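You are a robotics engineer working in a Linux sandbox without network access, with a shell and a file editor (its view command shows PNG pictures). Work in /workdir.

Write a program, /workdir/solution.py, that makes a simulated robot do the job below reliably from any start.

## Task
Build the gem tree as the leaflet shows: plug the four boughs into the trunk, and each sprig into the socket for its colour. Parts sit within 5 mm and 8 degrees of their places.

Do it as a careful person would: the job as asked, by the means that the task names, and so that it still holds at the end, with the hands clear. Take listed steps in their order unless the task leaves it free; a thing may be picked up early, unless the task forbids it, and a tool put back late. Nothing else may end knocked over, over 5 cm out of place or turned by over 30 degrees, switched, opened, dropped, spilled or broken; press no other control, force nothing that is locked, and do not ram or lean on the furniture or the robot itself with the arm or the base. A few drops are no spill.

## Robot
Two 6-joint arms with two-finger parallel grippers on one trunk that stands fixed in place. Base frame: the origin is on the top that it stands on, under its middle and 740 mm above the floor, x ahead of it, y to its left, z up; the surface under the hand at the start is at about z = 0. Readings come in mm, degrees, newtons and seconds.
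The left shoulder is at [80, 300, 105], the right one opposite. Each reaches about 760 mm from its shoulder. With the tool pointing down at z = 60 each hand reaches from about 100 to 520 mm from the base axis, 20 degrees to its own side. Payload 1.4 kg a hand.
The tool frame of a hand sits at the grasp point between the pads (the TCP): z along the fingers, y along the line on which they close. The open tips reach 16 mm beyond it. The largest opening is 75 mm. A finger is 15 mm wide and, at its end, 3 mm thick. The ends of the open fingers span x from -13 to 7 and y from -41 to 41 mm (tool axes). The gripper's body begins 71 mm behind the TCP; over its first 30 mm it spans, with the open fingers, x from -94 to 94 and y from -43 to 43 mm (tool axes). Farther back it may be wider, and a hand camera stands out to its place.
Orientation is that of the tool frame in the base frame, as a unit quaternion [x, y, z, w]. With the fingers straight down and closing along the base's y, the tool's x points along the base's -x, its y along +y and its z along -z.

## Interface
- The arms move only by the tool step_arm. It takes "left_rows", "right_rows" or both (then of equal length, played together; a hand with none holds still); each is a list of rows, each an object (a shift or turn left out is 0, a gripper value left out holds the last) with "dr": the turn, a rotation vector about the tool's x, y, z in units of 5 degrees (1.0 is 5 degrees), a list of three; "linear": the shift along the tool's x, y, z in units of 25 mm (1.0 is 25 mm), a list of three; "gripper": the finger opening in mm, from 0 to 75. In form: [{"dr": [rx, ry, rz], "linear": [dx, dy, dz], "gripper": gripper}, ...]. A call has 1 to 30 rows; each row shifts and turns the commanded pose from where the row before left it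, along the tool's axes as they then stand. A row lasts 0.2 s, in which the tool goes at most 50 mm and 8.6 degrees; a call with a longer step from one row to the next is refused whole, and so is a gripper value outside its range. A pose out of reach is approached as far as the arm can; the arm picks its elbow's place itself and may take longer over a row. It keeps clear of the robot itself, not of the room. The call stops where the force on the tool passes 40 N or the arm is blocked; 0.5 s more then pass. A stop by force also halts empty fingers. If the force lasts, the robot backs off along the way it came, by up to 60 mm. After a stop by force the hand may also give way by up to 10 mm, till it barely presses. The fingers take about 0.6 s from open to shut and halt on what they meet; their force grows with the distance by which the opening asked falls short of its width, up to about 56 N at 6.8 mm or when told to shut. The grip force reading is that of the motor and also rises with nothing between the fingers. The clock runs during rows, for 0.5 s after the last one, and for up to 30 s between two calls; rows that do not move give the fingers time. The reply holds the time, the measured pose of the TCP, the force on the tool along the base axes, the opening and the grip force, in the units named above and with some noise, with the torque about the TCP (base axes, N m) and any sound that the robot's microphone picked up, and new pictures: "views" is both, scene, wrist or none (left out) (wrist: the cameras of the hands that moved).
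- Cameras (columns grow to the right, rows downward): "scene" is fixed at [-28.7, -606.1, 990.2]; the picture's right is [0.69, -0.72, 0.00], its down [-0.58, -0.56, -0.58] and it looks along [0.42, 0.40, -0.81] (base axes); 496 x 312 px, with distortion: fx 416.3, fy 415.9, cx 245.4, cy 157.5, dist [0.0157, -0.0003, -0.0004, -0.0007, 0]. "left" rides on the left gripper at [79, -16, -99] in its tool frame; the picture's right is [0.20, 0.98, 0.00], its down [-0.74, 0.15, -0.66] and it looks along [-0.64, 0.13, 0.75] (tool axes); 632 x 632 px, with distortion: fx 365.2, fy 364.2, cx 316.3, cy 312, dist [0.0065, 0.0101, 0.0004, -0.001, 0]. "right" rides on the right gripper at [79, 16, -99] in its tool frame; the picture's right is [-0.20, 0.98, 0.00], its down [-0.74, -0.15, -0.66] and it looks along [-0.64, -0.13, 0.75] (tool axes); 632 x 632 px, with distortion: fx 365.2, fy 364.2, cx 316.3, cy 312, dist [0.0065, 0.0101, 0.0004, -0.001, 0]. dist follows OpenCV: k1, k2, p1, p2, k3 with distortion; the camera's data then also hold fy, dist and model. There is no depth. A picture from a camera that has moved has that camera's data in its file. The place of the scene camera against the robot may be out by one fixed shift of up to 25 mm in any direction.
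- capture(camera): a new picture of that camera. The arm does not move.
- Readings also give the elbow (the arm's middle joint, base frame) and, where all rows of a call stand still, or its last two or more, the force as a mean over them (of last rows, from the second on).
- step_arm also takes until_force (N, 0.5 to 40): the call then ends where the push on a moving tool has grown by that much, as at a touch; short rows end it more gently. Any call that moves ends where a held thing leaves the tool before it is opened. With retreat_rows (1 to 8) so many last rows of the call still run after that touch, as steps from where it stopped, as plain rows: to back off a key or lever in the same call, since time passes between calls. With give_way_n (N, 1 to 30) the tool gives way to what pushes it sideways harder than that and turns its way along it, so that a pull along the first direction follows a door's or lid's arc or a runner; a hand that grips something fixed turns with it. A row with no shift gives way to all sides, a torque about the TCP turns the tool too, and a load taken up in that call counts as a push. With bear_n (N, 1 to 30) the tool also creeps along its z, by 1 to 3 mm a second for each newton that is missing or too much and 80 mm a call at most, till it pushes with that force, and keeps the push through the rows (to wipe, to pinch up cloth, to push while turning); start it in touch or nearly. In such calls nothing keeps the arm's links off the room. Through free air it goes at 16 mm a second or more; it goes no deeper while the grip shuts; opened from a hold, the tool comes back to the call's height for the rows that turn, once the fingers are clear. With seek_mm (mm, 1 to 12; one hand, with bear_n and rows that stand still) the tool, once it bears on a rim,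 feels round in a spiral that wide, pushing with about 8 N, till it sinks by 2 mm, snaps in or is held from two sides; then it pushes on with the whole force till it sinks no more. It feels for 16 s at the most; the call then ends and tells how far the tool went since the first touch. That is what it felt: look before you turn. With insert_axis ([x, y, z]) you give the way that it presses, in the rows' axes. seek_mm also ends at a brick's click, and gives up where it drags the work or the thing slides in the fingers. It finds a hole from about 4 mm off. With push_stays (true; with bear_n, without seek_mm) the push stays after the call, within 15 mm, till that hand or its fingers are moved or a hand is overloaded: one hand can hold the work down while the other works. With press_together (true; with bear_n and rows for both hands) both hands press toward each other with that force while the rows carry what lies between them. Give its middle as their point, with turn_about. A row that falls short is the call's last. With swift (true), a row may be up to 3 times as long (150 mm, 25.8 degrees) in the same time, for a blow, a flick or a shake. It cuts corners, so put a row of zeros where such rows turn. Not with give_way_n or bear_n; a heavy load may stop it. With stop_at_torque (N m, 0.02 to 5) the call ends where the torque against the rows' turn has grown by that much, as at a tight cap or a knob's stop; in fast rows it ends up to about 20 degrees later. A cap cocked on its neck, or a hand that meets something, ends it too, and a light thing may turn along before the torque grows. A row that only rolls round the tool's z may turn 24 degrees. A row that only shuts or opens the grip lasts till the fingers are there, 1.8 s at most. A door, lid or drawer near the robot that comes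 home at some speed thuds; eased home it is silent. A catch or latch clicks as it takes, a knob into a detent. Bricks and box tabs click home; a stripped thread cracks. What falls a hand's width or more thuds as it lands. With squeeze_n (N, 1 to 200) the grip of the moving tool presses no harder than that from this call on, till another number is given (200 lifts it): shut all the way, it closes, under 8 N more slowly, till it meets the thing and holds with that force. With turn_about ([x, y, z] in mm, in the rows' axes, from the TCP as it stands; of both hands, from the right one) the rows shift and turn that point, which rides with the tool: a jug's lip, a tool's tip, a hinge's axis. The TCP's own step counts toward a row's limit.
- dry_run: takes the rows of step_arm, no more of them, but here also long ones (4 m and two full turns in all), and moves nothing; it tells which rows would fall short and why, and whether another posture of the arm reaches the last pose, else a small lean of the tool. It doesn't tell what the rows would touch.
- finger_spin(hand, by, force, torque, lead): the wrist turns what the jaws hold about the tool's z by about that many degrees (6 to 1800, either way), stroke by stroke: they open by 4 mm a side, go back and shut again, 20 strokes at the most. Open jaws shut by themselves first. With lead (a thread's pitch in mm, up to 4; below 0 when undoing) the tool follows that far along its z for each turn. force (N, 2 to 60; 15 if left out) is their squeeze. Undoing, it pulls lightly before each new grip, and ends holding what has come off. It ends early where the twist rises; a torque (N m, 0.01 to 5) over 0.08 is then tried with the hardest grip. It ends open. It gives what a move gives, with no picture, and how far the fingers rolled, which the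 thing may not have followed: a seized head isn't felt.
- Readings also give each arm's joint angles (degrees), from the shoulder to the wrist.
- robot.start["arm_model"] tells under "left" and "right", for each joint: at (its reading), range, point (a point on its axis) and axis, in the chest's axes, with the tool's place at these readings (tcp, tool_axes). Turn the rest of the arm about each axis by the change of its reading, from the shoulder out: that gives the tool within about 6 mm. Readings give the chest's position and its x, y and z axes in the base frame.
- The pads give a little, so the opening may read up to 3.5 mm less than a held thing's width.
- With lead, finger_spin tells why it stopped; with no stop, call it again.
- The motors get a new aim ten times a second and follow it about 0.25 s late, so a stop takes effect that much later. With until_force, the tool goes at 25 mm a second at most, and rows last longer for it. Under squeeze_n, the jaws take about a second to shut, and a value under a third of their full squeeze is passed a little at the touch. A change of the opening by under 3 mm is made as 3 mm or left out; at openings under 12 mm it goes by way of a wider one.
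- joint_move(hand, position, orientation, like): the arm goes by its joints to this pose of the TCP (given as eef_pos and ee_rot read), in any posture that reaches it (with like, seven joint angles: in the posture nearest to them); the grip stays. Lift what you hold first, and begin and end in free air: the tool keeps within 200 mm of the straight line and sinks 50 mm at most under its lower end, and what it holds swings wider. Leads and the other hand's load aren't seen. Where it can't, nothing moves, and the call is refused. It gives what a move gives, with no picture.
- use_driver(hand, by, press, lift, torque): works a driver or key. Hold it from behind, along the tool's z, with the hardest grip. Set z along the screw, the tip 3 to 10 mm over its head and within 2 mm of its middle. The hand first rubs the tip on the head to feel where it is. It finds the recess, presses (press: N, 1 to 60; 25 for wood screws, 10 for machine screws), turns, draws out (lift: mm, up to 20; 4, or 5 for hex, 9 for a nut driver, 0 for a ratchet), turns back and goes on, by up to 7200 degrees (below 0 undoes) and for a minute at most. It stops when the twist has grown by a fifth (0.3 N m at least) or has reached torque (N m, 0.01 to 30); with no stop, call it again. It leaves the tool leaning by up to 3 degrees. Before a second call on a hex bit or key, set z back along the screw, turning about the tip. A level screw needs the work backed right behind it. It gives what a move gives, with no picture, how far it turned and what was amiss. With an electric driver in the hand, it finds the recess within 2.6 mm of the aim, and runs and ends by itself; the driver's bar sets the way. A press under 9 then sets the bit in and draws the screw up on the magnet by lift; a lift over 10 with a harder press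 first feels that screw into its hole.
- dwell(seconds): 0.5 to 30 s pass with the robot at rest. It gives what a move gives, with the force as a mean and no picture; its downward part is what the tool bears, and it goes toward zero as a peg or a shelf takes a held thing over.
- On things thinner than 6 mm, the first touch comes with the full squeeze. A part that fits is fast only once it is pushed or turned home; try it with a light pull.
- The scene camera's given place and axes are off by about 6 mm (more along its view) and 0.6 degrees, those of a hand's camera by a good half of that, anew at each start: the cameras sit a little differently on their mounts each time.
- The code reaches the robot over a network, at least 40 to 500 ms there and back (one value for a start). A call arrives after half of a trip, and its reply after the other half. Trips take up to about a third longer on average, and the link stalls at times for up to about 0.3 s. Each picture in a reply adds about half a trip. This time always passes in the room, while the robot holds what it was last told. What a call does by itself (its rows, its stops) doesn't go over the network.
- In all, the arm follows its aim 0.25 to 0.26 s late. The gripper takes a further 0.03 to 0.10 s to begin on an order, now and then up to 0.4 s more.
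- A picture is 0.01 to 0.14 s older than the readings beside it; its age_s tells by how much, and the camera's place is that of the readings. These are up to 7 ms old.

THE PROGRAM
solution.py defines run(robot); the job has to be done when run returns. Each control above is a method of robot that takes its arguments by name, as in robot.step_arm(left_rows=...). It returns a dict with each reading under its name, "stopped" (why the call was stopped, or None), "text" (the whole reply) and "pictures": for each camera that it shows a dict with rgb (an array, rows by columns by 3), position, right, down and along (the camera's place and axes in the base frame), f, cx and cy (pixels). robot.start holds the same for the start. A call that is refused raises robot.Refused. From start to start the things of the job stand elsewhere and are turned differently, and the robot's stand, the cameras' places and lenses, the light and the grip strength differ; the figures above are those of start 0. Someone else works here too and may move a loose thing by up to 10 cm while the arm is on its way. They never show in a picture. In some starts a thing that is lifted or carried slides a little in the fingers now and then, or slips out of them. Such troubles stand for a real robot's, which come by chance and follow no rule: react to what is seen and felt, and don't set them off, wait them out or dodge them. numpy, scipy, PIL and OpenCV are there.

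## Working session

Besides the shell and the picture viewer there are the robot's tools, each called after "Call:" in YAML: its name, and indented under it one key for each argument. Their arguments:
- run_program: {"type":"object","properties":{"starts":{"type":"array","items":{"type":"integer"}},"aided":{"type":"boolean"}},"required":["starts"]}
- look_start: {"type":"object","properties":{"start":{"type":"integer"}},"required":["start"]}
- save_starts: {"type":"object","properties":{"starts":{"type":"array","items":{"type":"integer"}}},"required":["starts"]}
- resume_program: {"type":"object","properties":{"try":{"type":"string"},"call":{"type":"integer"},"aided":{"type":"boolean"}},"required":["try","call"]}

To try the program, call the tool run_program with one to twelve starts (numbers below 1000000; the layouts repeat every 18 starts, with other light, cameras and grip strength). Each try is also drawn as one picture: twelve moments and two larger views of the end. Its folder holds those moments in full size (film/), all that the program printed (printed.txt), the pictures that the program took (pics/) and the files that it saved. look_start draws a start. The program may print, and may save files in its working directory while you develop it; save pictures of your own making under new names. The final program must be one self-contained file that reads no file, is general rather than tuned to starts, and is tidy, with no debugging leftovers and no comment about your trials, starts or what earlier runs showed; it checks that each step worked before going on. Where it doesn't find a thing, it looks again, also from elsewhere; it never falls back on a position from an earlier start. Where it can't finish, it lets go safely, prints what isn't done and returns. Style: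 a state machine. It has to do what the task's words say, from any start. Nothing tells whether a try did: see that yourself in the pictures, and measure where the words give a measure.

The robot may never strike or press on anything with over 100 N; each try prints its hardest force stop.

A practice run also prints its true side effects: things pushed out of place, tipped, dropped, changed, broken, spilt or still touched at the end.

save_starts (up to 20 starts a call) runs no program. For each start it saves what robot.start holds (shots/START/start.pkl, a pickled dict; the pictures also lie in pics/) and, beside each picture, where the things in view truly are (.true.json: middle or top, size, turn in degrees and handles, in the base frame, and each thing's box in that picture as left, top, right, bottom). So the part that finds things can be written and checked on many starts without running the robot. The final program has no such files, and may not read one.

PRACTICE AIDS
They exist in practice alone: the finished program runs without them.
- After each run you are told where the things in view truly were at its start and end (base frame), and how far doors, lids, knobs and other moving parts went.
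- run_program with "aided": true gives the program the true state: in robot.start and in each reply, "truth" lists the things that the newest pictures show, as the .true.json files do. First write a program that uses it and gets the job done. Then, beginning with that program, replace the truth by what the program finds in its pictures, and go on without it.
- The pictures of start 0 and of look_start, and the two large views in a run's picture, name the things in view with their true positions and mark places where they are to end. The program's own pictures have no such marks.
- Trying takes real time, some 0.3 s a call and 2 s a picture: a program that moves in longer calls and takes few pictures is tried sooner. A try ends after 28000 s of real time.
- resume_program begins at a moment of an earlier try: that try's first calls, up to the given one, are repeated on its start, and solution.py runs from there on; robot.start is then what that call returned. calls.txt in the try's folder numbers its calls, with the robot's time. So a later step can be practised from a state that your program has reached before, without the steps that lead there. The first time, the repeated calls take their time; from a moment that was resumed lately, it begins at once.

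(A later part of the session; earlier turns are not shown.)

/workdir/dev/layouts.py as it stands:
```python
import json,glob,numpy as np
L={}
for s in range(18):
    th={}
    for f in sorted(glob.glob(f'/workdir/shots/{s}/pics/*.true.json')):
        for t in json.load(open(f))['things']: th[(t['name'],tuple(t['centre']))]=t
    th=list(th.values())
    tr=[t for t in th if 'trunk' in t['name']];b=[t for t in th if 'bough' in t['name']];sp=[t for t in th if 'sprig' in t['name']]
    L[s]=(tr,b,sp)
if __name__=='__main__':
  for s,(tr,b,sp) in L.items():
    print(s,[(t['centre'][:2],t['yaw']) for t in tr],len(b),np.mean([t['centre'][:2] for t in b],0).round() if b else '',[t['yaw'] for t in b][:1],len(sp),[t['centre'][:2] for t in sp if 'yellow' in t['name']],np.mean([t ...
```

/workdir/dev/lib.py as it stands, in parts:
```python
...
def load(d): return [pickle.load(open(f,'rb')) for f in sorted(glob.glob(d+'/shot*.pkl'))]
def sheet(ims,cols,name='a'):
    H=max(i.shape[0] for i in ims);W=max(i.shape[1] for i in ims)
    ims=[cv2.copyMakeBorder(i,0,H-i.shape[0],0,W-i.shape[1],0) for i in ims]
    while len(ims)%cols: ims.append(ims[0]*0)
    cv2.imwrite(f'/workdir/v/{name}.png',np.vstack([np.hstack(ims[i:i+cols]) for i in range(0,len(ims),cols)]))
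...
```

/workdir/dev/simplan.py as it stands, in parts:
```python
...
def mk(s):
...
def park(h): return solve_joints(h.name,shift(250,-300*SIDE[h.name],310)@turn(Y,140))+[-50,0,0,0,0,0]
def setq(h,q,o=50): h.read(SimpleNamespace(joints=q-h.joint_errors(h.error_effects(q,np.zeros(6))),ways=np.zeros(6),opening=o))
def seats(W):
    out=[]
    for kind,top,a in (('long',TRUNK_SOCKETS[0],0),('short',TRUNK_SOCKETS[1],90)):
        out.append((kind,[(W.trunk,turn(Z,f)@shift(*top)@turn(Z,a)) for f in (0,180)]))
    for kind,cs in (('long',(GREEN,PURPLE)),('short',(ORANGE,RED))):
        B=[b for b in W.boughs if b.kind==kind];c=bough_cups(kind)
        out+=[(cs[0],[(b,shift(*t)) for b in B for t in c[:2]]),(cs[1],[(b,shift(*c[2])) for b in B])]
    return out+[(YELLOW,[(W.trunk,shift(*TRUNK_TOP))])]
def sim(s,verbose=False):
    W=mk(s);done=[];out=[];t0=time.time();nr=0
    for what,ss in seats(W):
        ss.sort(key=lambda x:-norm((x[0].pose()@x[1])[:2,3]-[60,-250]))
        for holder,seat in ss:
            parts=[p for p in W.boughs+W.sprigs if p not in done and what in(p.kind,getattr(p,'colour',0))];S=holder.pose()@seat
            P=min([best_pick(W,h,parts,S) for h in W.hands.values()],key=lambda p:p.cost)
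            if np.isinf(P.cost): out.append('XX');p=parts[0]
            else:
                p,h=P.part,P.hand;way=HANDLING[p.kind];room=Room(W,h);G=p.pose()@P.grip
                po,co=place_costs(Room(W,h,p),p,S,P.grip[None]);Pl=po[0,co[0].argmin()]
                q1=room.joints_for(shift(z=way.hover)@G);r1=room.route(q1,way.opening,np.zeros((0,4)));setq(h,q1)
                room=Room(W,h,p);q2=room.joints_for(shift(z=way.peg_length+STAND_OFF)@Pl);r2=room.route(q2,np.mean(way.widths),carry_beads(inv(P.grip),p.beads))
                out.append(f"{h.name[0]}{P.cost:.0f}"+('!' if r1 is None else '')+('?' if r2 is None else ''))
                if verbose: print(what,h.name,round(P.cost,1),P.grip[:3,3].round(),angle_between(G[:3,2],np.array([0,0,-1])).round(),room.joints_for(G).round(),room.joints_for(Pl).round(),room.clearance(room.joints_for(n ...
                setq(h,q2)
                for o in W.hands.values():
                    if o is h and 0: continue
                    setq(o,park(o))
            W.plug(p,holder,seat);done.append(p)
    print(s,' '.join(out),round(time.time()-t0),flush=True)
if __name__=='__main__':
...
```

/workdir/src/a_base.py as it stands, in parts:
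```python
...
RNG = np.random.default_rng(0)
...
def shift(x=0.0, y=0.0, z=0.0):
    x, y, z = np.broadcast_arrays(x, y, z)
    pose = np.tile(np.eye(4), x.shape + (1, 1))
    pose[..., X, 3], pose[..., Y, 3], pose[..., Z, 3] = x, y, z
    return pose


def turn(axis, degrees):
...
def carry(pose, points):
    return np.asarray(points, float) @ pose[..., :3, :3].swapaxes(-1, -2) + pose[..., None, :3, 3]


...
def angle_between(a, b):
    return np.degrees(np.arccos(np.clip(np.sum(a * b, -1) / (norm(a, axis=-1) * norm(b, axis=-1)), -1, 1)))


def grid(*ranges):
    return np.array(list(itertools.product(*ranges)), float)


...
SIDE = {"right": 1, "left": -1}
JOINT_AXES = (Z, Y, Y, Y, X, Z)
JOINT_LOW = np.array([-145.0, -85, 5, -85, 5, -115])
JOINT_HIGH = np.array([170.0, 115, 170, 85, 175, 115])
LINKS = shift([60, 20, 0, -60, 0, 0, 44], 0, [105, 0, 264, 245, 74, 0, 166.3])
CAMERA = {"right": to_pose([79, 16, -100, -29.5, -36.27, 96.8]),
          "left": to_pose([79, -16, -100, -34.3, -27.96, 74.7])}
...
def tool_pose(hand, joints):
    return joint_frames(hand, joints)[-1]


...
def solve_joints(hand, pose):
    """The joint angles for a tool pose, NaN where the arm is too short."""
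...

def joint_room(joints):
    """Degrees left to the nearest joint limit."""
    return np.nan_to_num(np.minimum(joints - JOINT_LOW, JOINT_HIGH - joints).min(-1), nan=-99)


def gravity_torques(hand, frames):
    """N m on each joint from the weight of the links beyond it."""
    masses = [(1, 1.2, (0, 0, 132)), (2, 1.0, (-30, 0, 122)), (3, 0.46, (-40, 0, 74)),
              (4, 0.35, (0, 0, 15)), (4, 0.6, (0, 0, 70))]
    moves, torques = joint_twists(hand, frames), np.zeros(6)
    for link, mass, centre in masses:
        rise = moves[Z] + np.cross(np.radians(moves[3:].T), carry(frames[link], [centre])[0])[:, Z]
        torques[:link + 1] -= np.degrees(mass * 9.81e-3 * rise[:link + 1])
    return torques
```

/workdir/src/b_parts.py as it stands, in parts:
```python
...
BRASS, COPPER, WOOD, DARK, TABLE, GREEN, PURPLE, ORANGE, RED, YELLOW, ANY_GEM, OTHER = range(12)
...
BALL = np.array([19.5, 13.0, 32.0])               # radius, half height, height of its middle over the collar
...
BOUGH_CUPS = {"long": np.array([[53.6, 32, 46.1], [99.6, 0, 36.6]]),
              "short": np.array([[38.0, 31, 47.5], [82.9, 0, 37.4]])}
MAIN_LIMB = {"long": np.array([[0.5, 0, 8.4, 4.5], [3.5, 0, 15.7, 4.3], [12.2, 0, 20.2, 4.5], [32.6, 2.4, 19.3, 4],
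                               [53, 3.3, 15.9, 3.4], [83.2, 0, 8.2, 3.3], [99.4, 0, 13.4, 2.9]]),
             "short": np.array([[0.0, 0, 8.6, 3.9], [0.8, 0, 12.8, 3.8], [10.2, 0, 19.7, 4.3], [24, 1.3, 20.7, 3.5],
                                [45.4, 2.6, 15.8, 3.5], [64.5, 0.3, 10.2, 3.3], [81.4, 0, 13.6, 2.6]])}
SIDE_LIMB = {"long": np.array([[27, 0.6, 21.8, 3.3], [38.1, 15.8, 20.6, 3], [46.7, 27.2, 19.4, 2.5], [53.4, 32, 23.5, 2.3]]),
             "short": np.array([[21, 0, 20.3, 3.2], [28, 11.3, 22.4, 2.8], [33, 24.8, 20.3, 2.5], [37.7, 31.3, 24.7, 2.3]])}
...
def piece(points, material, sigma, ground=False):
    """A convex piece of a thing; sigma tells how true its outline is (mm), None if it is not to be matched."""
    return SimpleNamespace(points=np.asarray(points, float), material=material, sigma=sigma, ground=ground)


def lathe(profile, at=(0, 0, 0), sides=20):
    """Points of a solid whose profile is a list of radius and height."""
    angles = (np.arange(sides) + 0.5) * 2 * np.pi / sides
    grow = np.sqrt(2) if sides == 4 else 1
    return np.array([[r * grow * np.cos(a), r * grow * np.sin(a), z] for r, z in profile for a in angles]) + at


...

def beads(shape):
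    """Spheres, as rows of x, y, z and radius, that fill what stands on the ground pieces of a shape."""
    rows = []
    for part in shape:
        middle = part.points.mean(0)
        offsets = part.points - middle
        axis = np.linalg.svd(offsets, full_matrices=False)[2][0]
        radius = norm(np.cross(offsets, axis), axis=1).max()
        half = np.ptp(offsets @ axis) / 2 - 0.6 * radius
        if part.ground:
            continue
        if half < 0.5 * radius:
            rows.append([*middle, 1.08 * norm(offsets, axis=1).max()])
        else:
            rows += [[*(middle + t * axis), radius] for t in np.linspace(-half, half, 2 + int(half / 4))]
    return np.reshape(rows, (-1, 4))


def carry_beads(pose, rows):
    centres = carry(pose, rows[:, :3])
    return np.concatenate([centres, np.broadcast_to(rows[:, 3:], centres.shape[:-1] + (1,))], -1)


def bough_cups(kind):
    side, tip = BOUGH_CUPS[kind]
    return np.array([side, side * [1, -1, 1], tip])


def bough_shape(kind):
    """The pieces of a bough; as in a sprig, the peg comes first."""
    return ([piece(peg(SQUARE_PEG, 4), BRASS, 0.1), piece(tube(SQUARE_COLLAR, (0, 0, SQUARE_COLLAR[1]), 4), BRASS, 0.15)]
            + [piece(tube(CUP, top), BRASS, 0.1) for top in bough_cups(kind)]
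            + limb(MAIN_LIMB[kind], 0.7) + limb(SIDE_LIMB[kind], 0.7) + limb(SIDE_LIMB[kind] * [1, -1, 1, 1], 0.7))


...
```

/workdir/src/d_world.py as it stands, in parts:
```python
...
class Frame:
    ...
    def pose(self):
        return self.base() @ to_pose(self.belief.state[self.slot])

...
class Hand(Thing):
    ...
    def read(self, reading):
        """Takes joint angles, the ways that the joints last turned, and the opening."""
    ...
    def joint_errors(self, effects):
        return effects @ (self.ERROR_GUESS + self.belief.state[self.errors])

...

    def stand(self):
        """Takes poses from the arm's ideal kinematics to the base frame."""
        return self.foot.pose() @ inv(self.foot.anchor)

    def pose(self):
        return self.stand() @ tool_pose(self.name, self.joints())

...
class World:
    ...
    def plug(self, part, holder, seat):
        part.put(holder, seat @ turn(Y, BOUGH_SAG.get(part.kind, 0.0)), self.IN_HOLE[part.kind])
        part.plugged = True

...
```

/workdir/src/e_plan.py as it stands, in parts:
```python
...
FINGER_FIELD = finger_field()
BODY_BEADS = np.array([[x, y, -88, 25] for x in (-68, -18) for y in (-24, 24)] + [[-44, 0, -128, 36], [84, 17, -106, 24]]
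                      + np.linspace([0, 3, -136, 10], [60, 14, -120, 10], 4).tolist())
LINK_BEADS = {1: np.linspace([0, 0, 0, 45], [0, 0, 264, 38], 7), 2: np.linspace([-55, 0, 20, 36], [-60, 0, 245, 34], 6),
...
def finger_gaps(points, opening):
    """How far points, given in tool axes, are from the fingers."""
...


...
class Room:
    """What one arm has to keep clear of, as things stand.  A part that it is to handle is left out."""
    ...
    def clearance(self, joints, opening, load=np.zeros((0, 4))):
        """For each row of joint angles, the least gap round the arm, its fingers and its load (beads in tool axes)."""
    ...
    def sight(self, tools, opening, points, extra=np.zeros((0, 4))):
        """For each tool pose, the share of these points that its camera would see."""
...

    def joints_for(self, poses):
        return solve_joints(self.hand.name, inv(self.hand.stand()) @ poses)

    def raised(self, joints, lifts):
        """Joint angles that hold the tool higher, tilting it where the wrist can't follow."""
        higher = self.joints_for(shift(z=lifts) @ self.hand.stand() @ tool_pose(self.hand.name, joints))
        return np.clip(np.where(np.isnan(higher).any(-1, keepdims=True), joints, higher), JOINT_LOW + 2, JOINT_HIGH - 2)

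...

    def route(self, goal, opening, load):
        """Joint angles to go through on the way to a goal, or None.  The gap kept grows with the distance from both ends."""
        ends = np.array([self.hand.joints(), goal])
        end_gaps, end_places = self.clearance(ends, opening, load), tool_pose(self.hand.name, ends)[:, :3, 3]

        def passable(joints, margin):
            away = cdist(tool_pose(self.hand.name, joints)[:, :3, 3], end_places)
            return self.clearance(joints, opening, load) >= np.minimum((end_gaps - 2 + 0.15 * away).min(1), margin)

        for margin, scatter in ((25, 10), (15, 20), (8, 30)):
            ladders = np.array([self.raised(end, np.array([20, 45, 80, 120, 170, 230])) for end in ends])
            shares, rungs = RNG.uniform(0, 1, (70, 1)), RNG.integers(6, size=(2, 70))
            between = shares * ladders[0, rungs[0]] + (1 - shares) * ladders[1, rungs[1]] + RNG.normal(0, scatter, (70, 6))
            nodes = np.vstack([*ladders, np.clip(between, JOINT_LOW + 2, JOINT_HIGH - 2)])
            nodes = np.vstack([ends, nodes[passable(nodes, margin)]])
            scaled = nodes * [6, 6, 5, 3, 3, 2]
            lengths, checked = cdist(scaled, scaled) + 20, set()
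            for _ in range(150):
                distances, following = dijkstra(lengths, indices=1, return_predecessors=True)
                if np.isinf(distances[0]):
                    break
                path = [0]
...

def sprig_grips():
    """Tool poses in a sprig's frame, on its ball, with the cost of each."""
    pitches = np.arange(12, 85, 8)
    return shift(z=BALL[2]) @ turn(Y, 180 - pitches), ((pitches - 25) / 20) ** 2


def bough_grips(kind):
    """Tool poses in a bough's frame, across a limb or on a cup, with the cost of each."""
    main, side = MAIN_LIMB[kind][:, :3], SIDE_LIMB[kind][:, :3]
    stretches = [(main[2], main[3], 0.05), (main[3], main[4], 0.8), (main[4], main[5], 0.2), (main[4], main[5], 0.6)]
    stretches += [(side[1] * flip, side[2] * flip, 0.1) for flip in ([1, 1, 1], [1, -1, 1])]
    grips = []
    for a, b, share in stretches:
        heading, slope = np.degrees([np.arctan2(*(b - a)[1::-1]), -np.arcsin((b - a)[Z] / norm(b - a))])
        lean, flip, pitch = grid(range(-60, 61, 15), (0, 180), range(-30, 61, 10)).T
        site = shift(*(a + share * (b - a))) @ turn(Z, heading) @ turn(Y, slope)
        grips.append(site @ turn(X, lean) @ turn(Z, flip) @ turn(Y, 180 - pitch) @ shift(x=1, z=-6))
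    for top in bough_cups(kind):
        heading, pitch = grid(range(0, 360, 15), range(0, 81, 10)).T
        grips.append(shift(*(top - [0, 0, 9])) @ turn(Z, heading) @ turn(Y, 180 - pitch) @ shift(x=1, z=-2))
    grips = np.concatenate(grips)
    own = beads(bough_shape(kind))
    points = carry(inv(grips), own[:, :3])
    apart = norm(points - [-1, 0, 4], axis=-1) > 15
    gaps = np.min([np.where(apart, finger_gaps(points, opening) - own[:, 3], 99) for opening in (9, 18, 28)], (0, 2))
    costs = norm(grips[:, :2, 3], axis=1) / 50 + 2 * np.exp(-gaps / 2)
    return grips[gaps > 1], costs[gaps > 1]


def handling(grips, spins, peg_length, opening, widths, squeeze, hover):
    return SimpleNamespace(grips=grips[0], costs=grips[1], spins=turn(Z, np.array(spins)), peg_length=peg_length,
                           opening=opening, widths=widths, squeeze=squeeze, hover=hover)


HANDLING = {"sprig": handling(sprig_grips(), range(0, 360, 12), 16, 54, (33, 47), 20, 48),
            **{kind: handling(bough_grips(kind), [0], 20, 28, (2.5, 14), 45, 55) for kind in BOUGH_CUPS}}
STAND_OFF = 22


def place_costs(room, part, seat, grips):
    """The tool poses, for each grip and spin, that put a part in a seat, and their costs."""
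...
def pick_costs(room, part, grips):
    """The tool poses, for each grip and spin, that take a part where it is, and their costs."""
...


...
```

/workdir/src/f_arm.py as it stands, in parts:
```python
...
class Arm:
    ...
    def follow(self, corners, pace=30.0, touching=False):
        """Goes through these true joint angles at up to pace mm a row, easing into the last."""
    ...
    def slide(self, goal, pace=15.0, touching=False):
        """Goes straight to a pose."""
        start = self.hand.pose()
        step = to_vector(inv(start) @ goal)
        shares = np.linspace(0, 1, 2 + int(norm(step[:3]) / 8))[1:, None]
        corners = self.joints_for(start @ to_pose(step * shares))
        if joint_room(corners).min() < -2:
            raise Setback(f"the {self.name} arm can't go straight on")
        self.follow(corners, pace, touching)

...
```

```bash
cd /workdir/dev; cat > diag.py <<'E'
from simplan import *
def upto(s,n):
    W=mk(s);done=[];i=0
    for what,ss in seats(W):
        ss.sort(key=lambda x:-norm((x[0].pose()@x[1])[:2,3]-[60,-250]))
        for holder,seat in ss:
            parts=[p for p in W.boughs+W.sprigs if p not in done and what in(p.kind,getattr(p,'colour',0))]
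            if i==n: return W,parts,holder.pose()@seat
            W.plug(parts[0],holder,seat);done.append(parts[0]);i+=1
def diag(s,n,hn='right'):
    W,parts,S=upto(s,n);h=W.hands[hn];p=parts[0];way=HANDLING[p.kind];room=Room(W,h,p)
    poses=(S@way.spins@way.grips[:,None]).reshape(-1,4,4);J=room.joints_for(shift(z=np.linspace(0,way.peg_length+STAND_OFF,4))[:,None]@poses)
    ok=joint_room(J).min(0)>1;g=np.array([room.clearance(r[ok],way.opening) for r in J]).min(0)
    above=shift(z=way.peg_length+3);seen=room.sight(above@poses[ok],np.mean(way.widths),carry(S,[(0,0,z) for z in(-12,-5,1,4,10,17)]),carry_beads(above@S,p.beads))
    print(s,n,S[:3,3].round(),'joints',ok.sum(),'clear',(g>1.5).sum(),'seen',((g>1.5)&(seen>.45)).sum())
    if p.kind=='sprig':
        G=np.full(len(poses),-99.);G[ok]=g;V=np.zeros(len(poses));V[ok]=seen
        az=np.degrees(np.arctan2(poses[:30,1,2],poses[:30,0,2]));o=np.argsort(az);o=o[abs(az[o])<115]
        print('   ',' '.join(f'{a:5.0f}' for a in az[o]))
        for i in range(8): print(f'{12+8*i:3d}',' '.join('    .' if a==-99 else f'{a:3.0f}/{6*b:.0f}' for a,b in zip(G.reshape(-1,30)[i,o],V.reshape(-1,30)[i,o])))
    else:
        for q in parts:
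            pc=pick_costs(Room(W,h,q),q,way.grips)[1][:,0];Jp=room.joints_for(shift(z=np.array([0,way.hover]))[:,None]@q.pose()@way.grips);jp=joint_room(Jp).min(0)>1
            print('  pick joints',jp.sum(),'clear',np.isfinite(pc).sum(),'both joints',(jp&ok).sum(),'both clear',(np.isfinite(pc[ok])&(g>1.5)).sum(),np.round(seen[np.isfinite(pc[ok])&(g>1.5)],1)[:20])
if __name__=='__main__':
    diag(0,0);diag(12,0);diag(6,1);diag(7,2);diag(6,9);diag(12,14);diag(2,9)
E
python3 diag.py
```

```text
0 0 [ 407. -178.   98.] joints 193 clear 104 seen 55
  pick joints 333 clear 222 both joints 58 both clear 12 [0.  0.  0.  0.2 0.  0.  0.  0.  0.  0.  0.  0. ]
  pick joints 181 clear 49 both joints 20 both clear 0 []
12 0 [401.  33.  98.] joints 138 clear 60 seen 26
  pick joints 274 clear 154 both joints 3 both clear 0 []
  pick joints 321 clear 126 both joints 9 both clear 0 []
6 1 [ 252. -419.   98.] joints 125 clear 92 seen 70
  pick joints 215 clear 31 both joints 0 both clear 0 []
7 2 [353. -45. 140.] joints 133 clear 101 seen 65
  pick joints 275 clear 228 both joints 2 both clear 2 [0. 0.]
  pick joints 206 clear 139 both joints 1 both clear 1 [0.]
6 9 [ 215. -324.  128.] joints 44 clear 2 seen 2
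     -107   -97   -88   -78   -69   -60   -50   -41   -31   -22   -11    -1    10    22    34    48    62    78    94   111
 12     .     .     .     .     .     .     .     .     .     .     .     .     .     .     .     .     .     .     .     .
 20     .     .     .     .     .     .     .  -2/6   0/6  -0/6  -3/6  -1/6  -4/6     .     .     .     .     .     .     .
 28     .     .     .     .     .     .  -1/6  -1/6   1/6  -0/6  -4/6  -4/6  -1/6  -1/6     .     .     .     .     .     .
 36     .     .     .     .     .     .   1/6   0/6   1/6  -1/6  -4/6  -7/6  -3/6   0/6     .     .     .     .     .     .
 44     .     .     .     .     .     .   3/6   1/6   1/6  -2/6  -6/6 -10/6  -7/6     .     .     .     .     .     .     .
 52     .     .     .     .     .     .     .   2/6  -7/6 -16/6 -17/6 -12/6 -12/6     .     .     .     .     .     .     .
 60     .     .     .     .     .     .     .   1/6 -22/6 -35/6 -36/6 -25/6     .     .     .     .     .     .     .     .
 68     .     .     .     .     .     .     .     . -30/6     . -49/6 -35/6     .     .     .     .     .     .     .     .
12 14 [509.   8. 173.] joints 43 clear 0 seen 0
     -110   -99   -87   -75   -61   -47   -32   -17    -1    15    30    45    59    73    85    97   108
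 12     .     .     .     .     .     .     .     .     .     .     .     .     .     .     .     .     .
 20     .     .     .     .     .     .     .     .     .     .     .     .     .     .     .     .     .
 28     .     .     .     .     .     .     .     .     .     .     .     .     .     .     .     .     .
 36     .     .     .     .     .     .     .     .     .     .     .     .     .     .     .     .     .
 44     .     .     .     .     .     .     .     .     .     .     .     .     .     .     .     .     .
 52     .     .     .     .     .     .     .     .     . -12/6 -14/6  -8/4  -3/4  -4/6     .     .     .
 60     .     .     .     .     .     .     .     . -13/6 -17/6 -15/6 -11/6 -13/6 -13/6 -14/6     .     .
 68     .     .     .     .     .     .     . -21/6 -19/6 -21/6 -16/6 -14/6 -20/6 -22/6 -20/6 -21/6     .
2 9 [ 332. -150.  128.] joints 111 clear 47 seen 47
     -100   -84   -68   -54   -40   -28   -16    -5     5    16    25    35    44    54    63    72    82    91   101   110
 12     .     .     .     .     .     .     .  -5/6  -1/6  -0/6  -0/6  -3/6  -5/6  -4/6   2/6  -4/6     .     .     .     .
 20     .     .     .     .     .     .  -4/6  -1/6  -3/6  -0/6   0/6  -2/6  -4/6  -0/6   6/6  -0/6  -4/6     .     .     .
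 28     .     .     .     .     .     .  -1/6  -4/6  -4/6  -0/6   1/6  -1/6  -1/6   3/6   9/6   3/6  -1/6  -1/6     .     .
 36     .     .     .     .     .   0/6  -3/6  -7/6  -4/6  -1/6   1/6   0/6   1/6   5/6  11/6   5/6   1/6   0/6     .     .
 44     .     .     .     .     .     .  -7/6 -10/6  -5/6  -1/6   1/6   1/6   3/6   7/6  11/6   7/6   3/6   1/6     .     .
 52     .     .     .     .     .     . -12/6 -12/6  -5/6  -1/6   2/6   2/6   4/6   6/6  10/6   6/6   4/6     .     .     .
 60     .     .     .     .     .     . -17/6 -13/6  -6/6  -0/6   2/6   2/6   4/6   6/6  10/6   6/6   4/6     .     .     .
 68     .     .     .     .     .     . -21/6 -13/6  -6/6  -0/6   2/6   2/6   4/6   6/6  10/6   6/6   4/6     .     .     .
```

```bash
cd /workdir/dev; python3 -c "
import pickle;s=pickle.load(open('../shots/0/start.pkl','rb'))
for h in ('right','left'): print(h,s['arm_model'][h]['range'])
s=pickle.load(open('../runs/005_start12/shot001.pkl','rb'));print(s['text'][-700:])"; cat > t.py <<'E'
from lib import *
S=load('../runs/006_start12')
sheet([cv2.resize(S[i]['pic']['rgb'][::-1,::-1,::-1],(500,500),interpolation=cv2.INTER_AREA) for i in (2,4,6,14,16,18)],3)
S=load('../runs/007_start1');im=S[7]['pic']['rgb'][::-1,::-1,::-1];im2=S[4]['pic']['rgb'][::-1,::-1,::-1]
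E
python3 t.py
```

```text
right [[-148.0, 173.0], [-88.0, 118.0], [0.0, 0.0], [2.0, 175.0], [-88.0, 88.0], [2.0, 178.0], [-118.0, 118.0]]
left [[-148.0, 173.0], [-88.0, 118.0], [0.0, 0.0], [2.0, 175.0], [-88.0, 88.0], [2.0, 178.0], [-118.0, 118.0]]
n force: [0.24, -0.25, 0.27]
left_wrist_torque: [-0.01, 0.04, 0.01]
left_opening: 75.2
left_finger_force: 0.2
left_joint angles: [1.0, -25.3, 0.0, 89.9, 61.5, 90.4, 0.8]
left_elbow: [-33.0, 301.8, 343.9]
right_eef_pos: [334.1, -311.8, 145.6]
right_ee_rot: [-0.127, 0.979, -0.003, 0.159]
right_force: [0.9, 0.3, 0.3]
right_mean force: [0.08, -0.06, 0.31]
right_wrist_torque: [-0.02, 0.0, -0.02]
right_opening: 75.2
right_finger_force: 0.0
right_joint angles: [-1.4, -6.9, 0.0, 106.1, 62.7, 87.6, -15.7]
right_elbow: [47.9, -300.1, 366.8]
right joints allow a turn about the tool's z of: [140.0, -100.0]
chest position: [0.1, -0.1, 105.0]
chest axes: [[1.0, 0.0, 0.0], [0.0, 1.0, 0.0], [0.0, 0.0, 1.0]]
```

View /workdir/v/a.png

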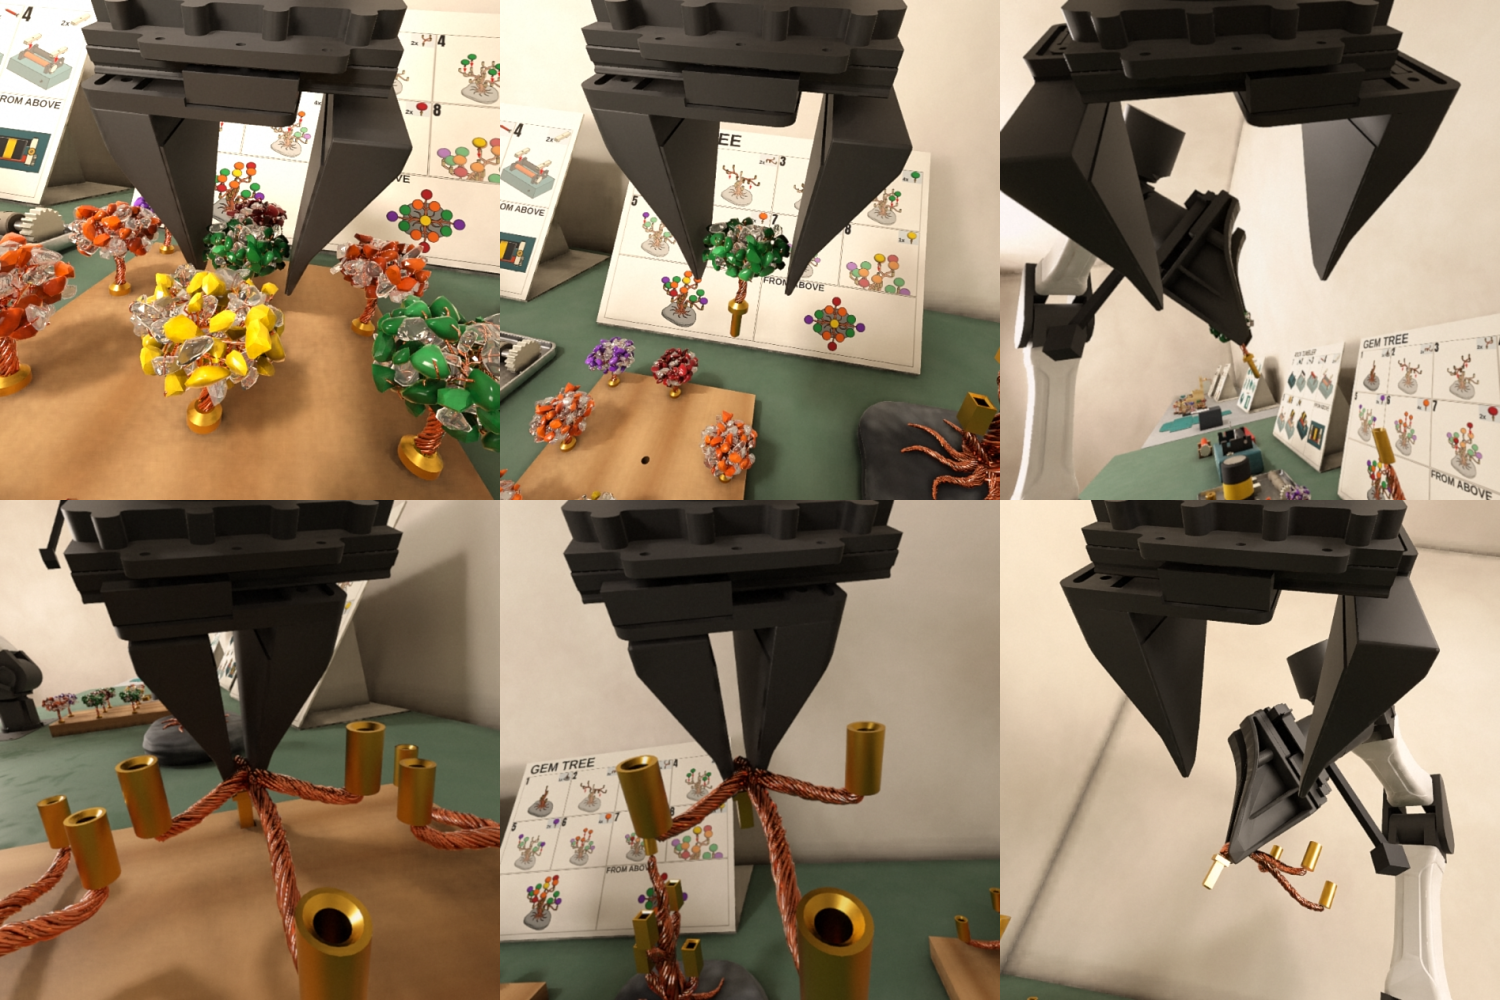

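```bash
cd /workdir; python3 - <<'E'
s=open('src/b_parts.py').read()
a=s.index('def beads(shape)');b=s.index('def carry_beads')
s=s[:a]+'''def beads(shape):
    """Spheres, as rows of x, y, z and radius, that fill a shape but for its ground piece."""
    rows = []
    for part in shape:
        middle = part.points.mean(0)
        if part.material >= GREEN:
            rows += [[*centre, BALL[1] + 0.5] for centre in lathe([(BALL[0] - BALL[1] + 1, 0)], middle, 7)]
        elif not part.ground:
            offsets = part.points - middle
            axis = np.linalg.svd(offsets, full_matrices=False)[2][0]
            radius = norm(np.cross(offsets, axis), axis=1).max()
            half = max(np.ptp(offsets @ axis) / 2 - 0.7 * radius, 0)
            rows += [[*(middle + t * axis), radius] for t in np.linspace(-half, half, int(1.8 + half / 3.5))]
    return np.reshape(rows, (-1, 4))


'''+s[b:]
open('src/b_parts.py','w').write(s)
s=open('src/a_base.py').read()
s=s.replace("np.array([-145.0, -85, 5, -85, 5, -115])","np.array([-147.0, -87, 3, -87, 3, -117])").replace("np.array([170.0, 115, 170, 85, 175, 115])","np.array([172.0, 117, 174, 87, 177, 117])")
a=s.index('def joint_room');b=s.index('def gravity_torques')
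s=s[:a]+s[b:]
open('src/a_base.py','w').write(s)
s=open('src/d_world.py').read()
s=s.replace('''    def stand(self):''','''    def limits(self):
        return np.array([JOINT_LOW, JOINT_HIGH]) + self.joint_errors(self.effects)

    def joint_room(self, joints):
        """Degrees left to the nearest joint limit."""
        low, high = self.limits()
        return np.nan_to_num(np.minimum(joints - low, high - joints).min(-1), nan=-99)

    def joints_for(self, poses):
        return solve_joints(self.name, inv(self.stand()) @ poses)

    def stand(self):''')
open('src/d_world.py','w').write(s)
s=open('src/f_arm.py').read()
s=s.replace('''    def joints_for(self, poses):
        return solve_joints(self.name, inv(self.hand.stand()) @ poses)

''','').replace("self.joints_for(","self.hand.joints_for(").replace("if joint_room(corners).min() < -2","if self.hand.joint_room(corners).min() < -1")
open('src/f_arm.py','w').write(s)
s=open('src/e_plan.py').read()
s=s.replace("[84, 17, -106, 24]","[85, 17, -107, 20]").replace("[0, 3, -136, 10], [60, 14, -120, 10], 4","[0, 3, -136, 9], [64, 14, -116, 8], 5")
a=s.index('    def joints_for(self, poses)');b=s.index('    def route(')
s=s[:a]+'''    def within_limits(self, joints):
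        return np.clip(joints, *(self.hand.limits() + [[1.5], [-1.5]]))

    def raised(self, joints, lifts):
        """Joint angles that hold the tool higher, drawing it back or tilting it where the arm can't follow."""
        poses, higher = shift(z=lifts) @ tool_pose(self.hand.name, joints), np.nan
        for back in (0, 15, 40, 90):
            heading = np.radians(joints[..., 0] * SIDE[self.hand.name])
            nearer = solve_joints(self.hand.name, shift(-back * np.cos(heading), -back * np.sin(heading)) @ poses)
            higher = np.where(np.isnan(higher + nearer[..., 2:3]) | np.isnan(higher), nearer, higher)
        return self.within_limits(np.where(np.isnan(higher).any(-1, keepdims=True), joints, higher))

    def reachable(self, poses, lift):
        return self.hand.joint_room(self.hand.joints_for(np.array([poses, shift(z=lift) @ poses]))).min(0)

    def costs(self, poses, lift, opening):
        """For each pose, the cost of going straight up from it by a lift; infinite if that can't be done."""
        room, costs = self.reachable(poses, lift), np.full(len(poses), np.inf)
        good = np.flatnonzero(room > 1)
        if len(good):
            joints = self.hand.joints_for(shift(z=[0, lift / 2, lift])[:, None] @ poses[good])
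            gaps = np.array([self.clearance(rows, opening) for rows in [*joints, self.raised(joints[-1], 25)]]).min(0)
            strain = 3 * np.exp(-room[good] / 4) + 0.5 * np.sum(((joints[0, :, 4:] - [90, 0]) / [45, 100]) ** 2, 1)
            strain += 3 * np.exp((20 - joints[-1, :, 2]) / 8)
            costs[good] = np.where(gaps > 0, 10 * np.exp(-gaps / 4) + np.exp(-gaps / 20) + strain, np.inf)
        return costs

'''+s[b:]
s=s.replace("np.clip(between, JOINT_LOW + 2, JOINT_HIGH - 2)","self.within_limits(between)")
s=s.replace("higher = np.where(np.isnan(higher + nearer[..., 2:3]) | np.isnan(higher), nearer, higher)","higher = np.where(np.isnan(higher).any(-1, keepdims=True), nearer, higher)").replace("tool_pose(self.hand.name, joints), np.nan","tool_pose(self.hand.name, joints), np.full(6, np.nan)")
a=s.index('def sprig_grips')
s=s[:a]+'''def sprig_grips():
    """Tool poses in a sprig's frame, on its ball, with the cost of each."""
    pitch, lean = grid(range(12, 85, 6), (-12, 0, 12)).T
    return shift(z=BALL[2]) @ turn(X, lean) @ turn(Y, 180 - pitch), ((pitch - 25) / 25) ** 2 + abs(lean) / 4


def bough_grips(kind):
    """Tool poses in a bough's frame, across a limb or on a cup, with the cost of each."""
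    main, side = MAIN_LIMB[kind][:, :3], SIDE_LIMB[kind][:, :3]
    stretches = [(main[2], main[3], 0, 0.2), (main[3], main[4], 0.6, 0.9), (main[4], main[5], 0.2, 0.7)]
    stretches += [(side[1] * flip, side[2] * flip, -0.2, 0.3) for flip in ([1, 1, 1], [1, -1, 1])]
    grips = []
    for a, b, first, last in stretches:
        heading, slope = np.degrees([np.arctan2(*(b - a)[1::-1]), -np.arcsin((b - a)[Z] / norm(b - a))])
        lean, flip, pitch = grid(range(-60, 61, 6), (0, 180), range(-36, 61, 6)).T
        sites = shift(*(a + RNG.uniform(first, last, (len(lean), 1)) * (b - a)).T) @ turn(Z, heading) @ turn(Y, slope)
        grips.append(sites @ turn(X, lean) @ turn(Z, flip) @ turn(Y, 180 - pitch) @ shift(x=1, z=-6))
    for top in bough_cups(kind):
        heading, pitch = grid(range(0, 360, 8), range(-24, 81, 7)).T
        grips.append(shift(*(top - [0, 0, 9])) @ turn(Z, heading) @ turn(Y, 180 - pitch) @ shift(x=1, z=-2))
    grips = np.concatenate(grips)
    own = beads(bough_shape(kind))
    points = carry(inv(grips), own[:, :3])
    apart = norm(points - [-1, 0, 4], axis=-1) > 15
    gaps = np.min([np.where(apart, finger_gaps(points, opening) - own[:, 3], 99) for opening in (9, 17, 25)], (0, 2))
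    costs = norm(grips[:, :2, 3], axis=1) / 40 + 3 * np.exp(-gaps / 2)
    return grips[gaps > 0.5], costs[gaps > 0.5]


def handling(grips, spins, **sizes):
    return SimpleNamespace(grips=grips[0], costs=grips[1], spins=turn(Z, np.array(spins)), **sizes)


HANDLING = {"sprig": handling(sprig_grips(), range(0, 360, 10), peg=16, approach=53, width=41, release=47, squeeze=20),
            **{kind: handling(bough_grips(kind), [0], peg=20, approach=25, width=8, release=19, squeeze=45)
               for kind in BOUGH_CUPS}}
STAND_OFF = 8


def place_costs(room, part, seat, grips):
    """The tool poses, for each grip and spin, that put a part in a seat, and their costs."""
    way = HANDLING[part.kind]
    poses = (seat @ way.spins @ grips[:, None]).reshape(-1, 4, 4)
    costs = room.costs(poses, way.peg + STAND_OFF, way.release)
    good, above = np.isfinite(costs), shift(z=way.peg + 3)
    if good.any():
        tools, load = above @ poses[good], carry_beads(above @ seat, part.beads)
        seen = room.sight(tools, way.width, carry(seat, [(0, 0, z) for z in (-12, -5, 1, 4, 10, 17)]), load)
        steep = angle_between((tools @ CAMERA[room.hand.name])[:, :3, 3] - seat[:3, 3], seat[:3, Z])
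        costs[good] += 8 * (1 - seen) ** 2 + 2 * (1 - seen) + ((steep - 42) / 30) ** 2
    return poses.reshape(len(grips), -1, 4, 4), costs.reshape(len(grips), -1)


def pick_costs(room, part, grips):
    """The tool poses, for each grip and spin, that take a part where it is, and their costs."""
    way = HANDLING[part.kind]
    poses = part.pose() @ way.spins @ grips[:, None]
    return poses, room.costs(poses.reshape(-1, 4, 4), way.peg + STAND_OFF, way.approach).reshape(len(grips), -1)


def plan_picks(world, hand, parts, seats):
    """For each seat, the cheapest part and grip for this hand to fill it with."""
    way, room = HANDLING[parts[0].kind], Room(world, hand, parts[0])

    def in_reach(poses):
        tools = np.array(poses)[:, None, None] @ way.spins @ way.grips[:, None]
        return (room.reachable(tools, way.peg + STAND_OFF) > 1).any((0, 2))

    usable = np.flatnonzero(in_reach(seats) & in_reach([part.pose() for part in parts]))
    if not len(usable):
        return []
    grips = way.grips[usable]
    picks = [pick_costs(Room(world, hand, part), part, grips) for part in parts]
    plans = []
    for number, seat in enumerate(seats):
        costs = way.costs[usable] + place_costs(room, parts[0], seat, grips)[1].min(1)
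        totals = np.array([pick[1] for pick in picks]) + costs[:, None]
        k, grip, spin = np.unravel_index(totals.argmin(), totals.shape)
        plans.append(SimpleNamespace(cost=totals.min(), hand=hand, seat=number, part=parts[k],
                                     grip=inv(parts[k].pose()) @ picks[k][0][grip, spin]))
    return [plan for plan in plans if np.isfinite(plan.cost)]
'''
open('src/e_plan.py','w').write(s)
s=open('dev/simplan.py').read()
a=s.index('def sim(');b=s.index("if __name__")
s=s[:a]+'''def sim(s,verbose=False):
    W=mk(s);done=[];out=[];t0=time.time();nr=0
    for what,ss in seats(W):
        while ss:
            parts=[p for p in W.boughs+W.sprigs if p not in done and what in(p.kind,getattr(p,'colour',0))];SS=[h.pose()@x for h,x in ss]
            PP=sum([plan_picks(W,h,parts,SS) for h in W.hands.values()],[])
            if not PP: out.append('XX');p=parts[0];k=0
            else:
                best={}
                for P in sorted(PP,key=lambda p:-p.cost): best[P.seat]=P
                P=max(best.values(),key=lambda p:p.cost);k=P.seat;S=SS[k]
                p,h=P.part,P.hand;way=HANDLING[p.kind];room=Room(W,h);G=p.pose()@P.grip
                po,co=place_costs(Room(W,h,p),p,S,P.grip[None]);Pl=po[0,co[0].argmin()]
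                q1=room.raised(h.joints_for(G),50);r1=room.route(q1,way.approach,np.zeros((0,4)));setq(h,q1)
                room=Room(W,h,p);q2=h.joints_for(shift(z=way.peg+STAND_OFF)@Pl);r2=room.route(q2,way.width,carry_beads(inv(P.grip),p.beads))
                out.append(f"{h.name[0]}{P.cost:.0f}"+('!' if r1 is None else '')+('?' if r2 is None else ''))
                if verbose or P.cost>13: print(s,what,h.name,round(P.cost,1),P.grip[:3,3].round(),angle_between(G[:3,2],np.array([0,0,-1])).round(),h.joints_for(G).round(),h.joints_for(Pl).round(),room.clearance(h.joints_for(G)[None],way.approach).round(),room.clearance(h.joints_for(Pl)[None],way.release).round())
                for o in W.hands.values(): setq(o,park(o))
            W.plug(p,*ss.pop(k));done.append(p)
    print(s,' '.join(out),round(time.time()-t0),flush=True)
'''+s[b:]
open('dev/simplan.py','w').write(s)
E
cd dev; export OMP_NUM_THREADS=1 OPENBLAS_NUM_THREADS=1; python3 simplan.py 0 1 2 3 4 5 6 7 8 > /tmp/a.txt & python3 simplan.py 9 10 11 12 13 14 15 16 17 > /tmp/b.txt; wait; cat /tmp/a.txt /tmp/b.txt | sed 's/\. */ /g'
```

```text
0 r7 r4 r5 r2 r2 r2 r2 r2 r6 r7 r1 r2 r1 r2 r5 r4 r1 37
1 r6 r5 r5 r2 r2 r2 r2 r2 r5 r4 r1 r1 r1 r1 r4 l4 r1 36
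2 r8 r6 r6 r2 l2 r2 l4 l2 l6 r4 r2 r3 l1 l2 r8 l3 r1 39
3 r7 r5 r5 r2 r2 l2 l2 r3 l6 r4 r2 r3 l1 l2 r9? l3 r1 39
4 r8 r6 r5 r2 l2 r2 l5 l2 l6 r4 r2 r2! l1 l2 r9 l3 r2 39
5 r6 r5 r4 XX r2 r2 r2 r2 r6 r3 r1 r2 r1 r2 r3 r4 r1 30
6 r4 r5 r3 r3 r2 r2 r3 r3 r6 r3 r1 r1 r1 r2 r7? r4 r1 33
7 r6 r5 r6 r2 r2 l3 l2 l2 l6 r4 r1 l3 l2 l3 r7 l3 l1 36
8 r7 r8 l4 r3 r2 r2 l2 l2 r7 l3 r2 l1 l1 l1 l8 r3!? l1 41
9 r6 r4 r4 r3 r2 l2 r2 l2 r6 l3 r2 r3 l3 r2 r8 r3 r1 42
10 r4 r7 r4 r3 r2 r2 r3 r3 l5 r3!? r2 r1 r1 r2 r7 r3 r1 32
11 r5 r7 r5 r2 r2 r2 r2 r2 r6 r3 r1 r2 r1 r4 r3 r5 r1 27
12 r8 r5 r5 r2 r2 r2 l2 l2 l5 r4!? r2 l2 l1 l2 l12 l3 l1 34
13 r7 r4 r4 r3 r2 r2 l2 l3 r7 l4 r2 l2 r2 l5 r5? r3 r1 50
14 r7 r4 r4 r3 r2 r2 r2 r3 r6 l4 r1 r2 r1 r2 r4 r4 r1 41
15 r6 r4 r4 r2 r2 r2 r2 l2 r5 l5 r2 r2 r1 r2 r5 l4 r1 42
16 r6 r4 r4 r2 r2 r2 l2 l3 r6 l3 r2 l2 r1 l2 r3 r3 r1 43
17 r6 r4 r4 r2 r2 r2 r2 r2 r4 l4 r1 r2 r4!? l3 r3 r7 r2! 46
```

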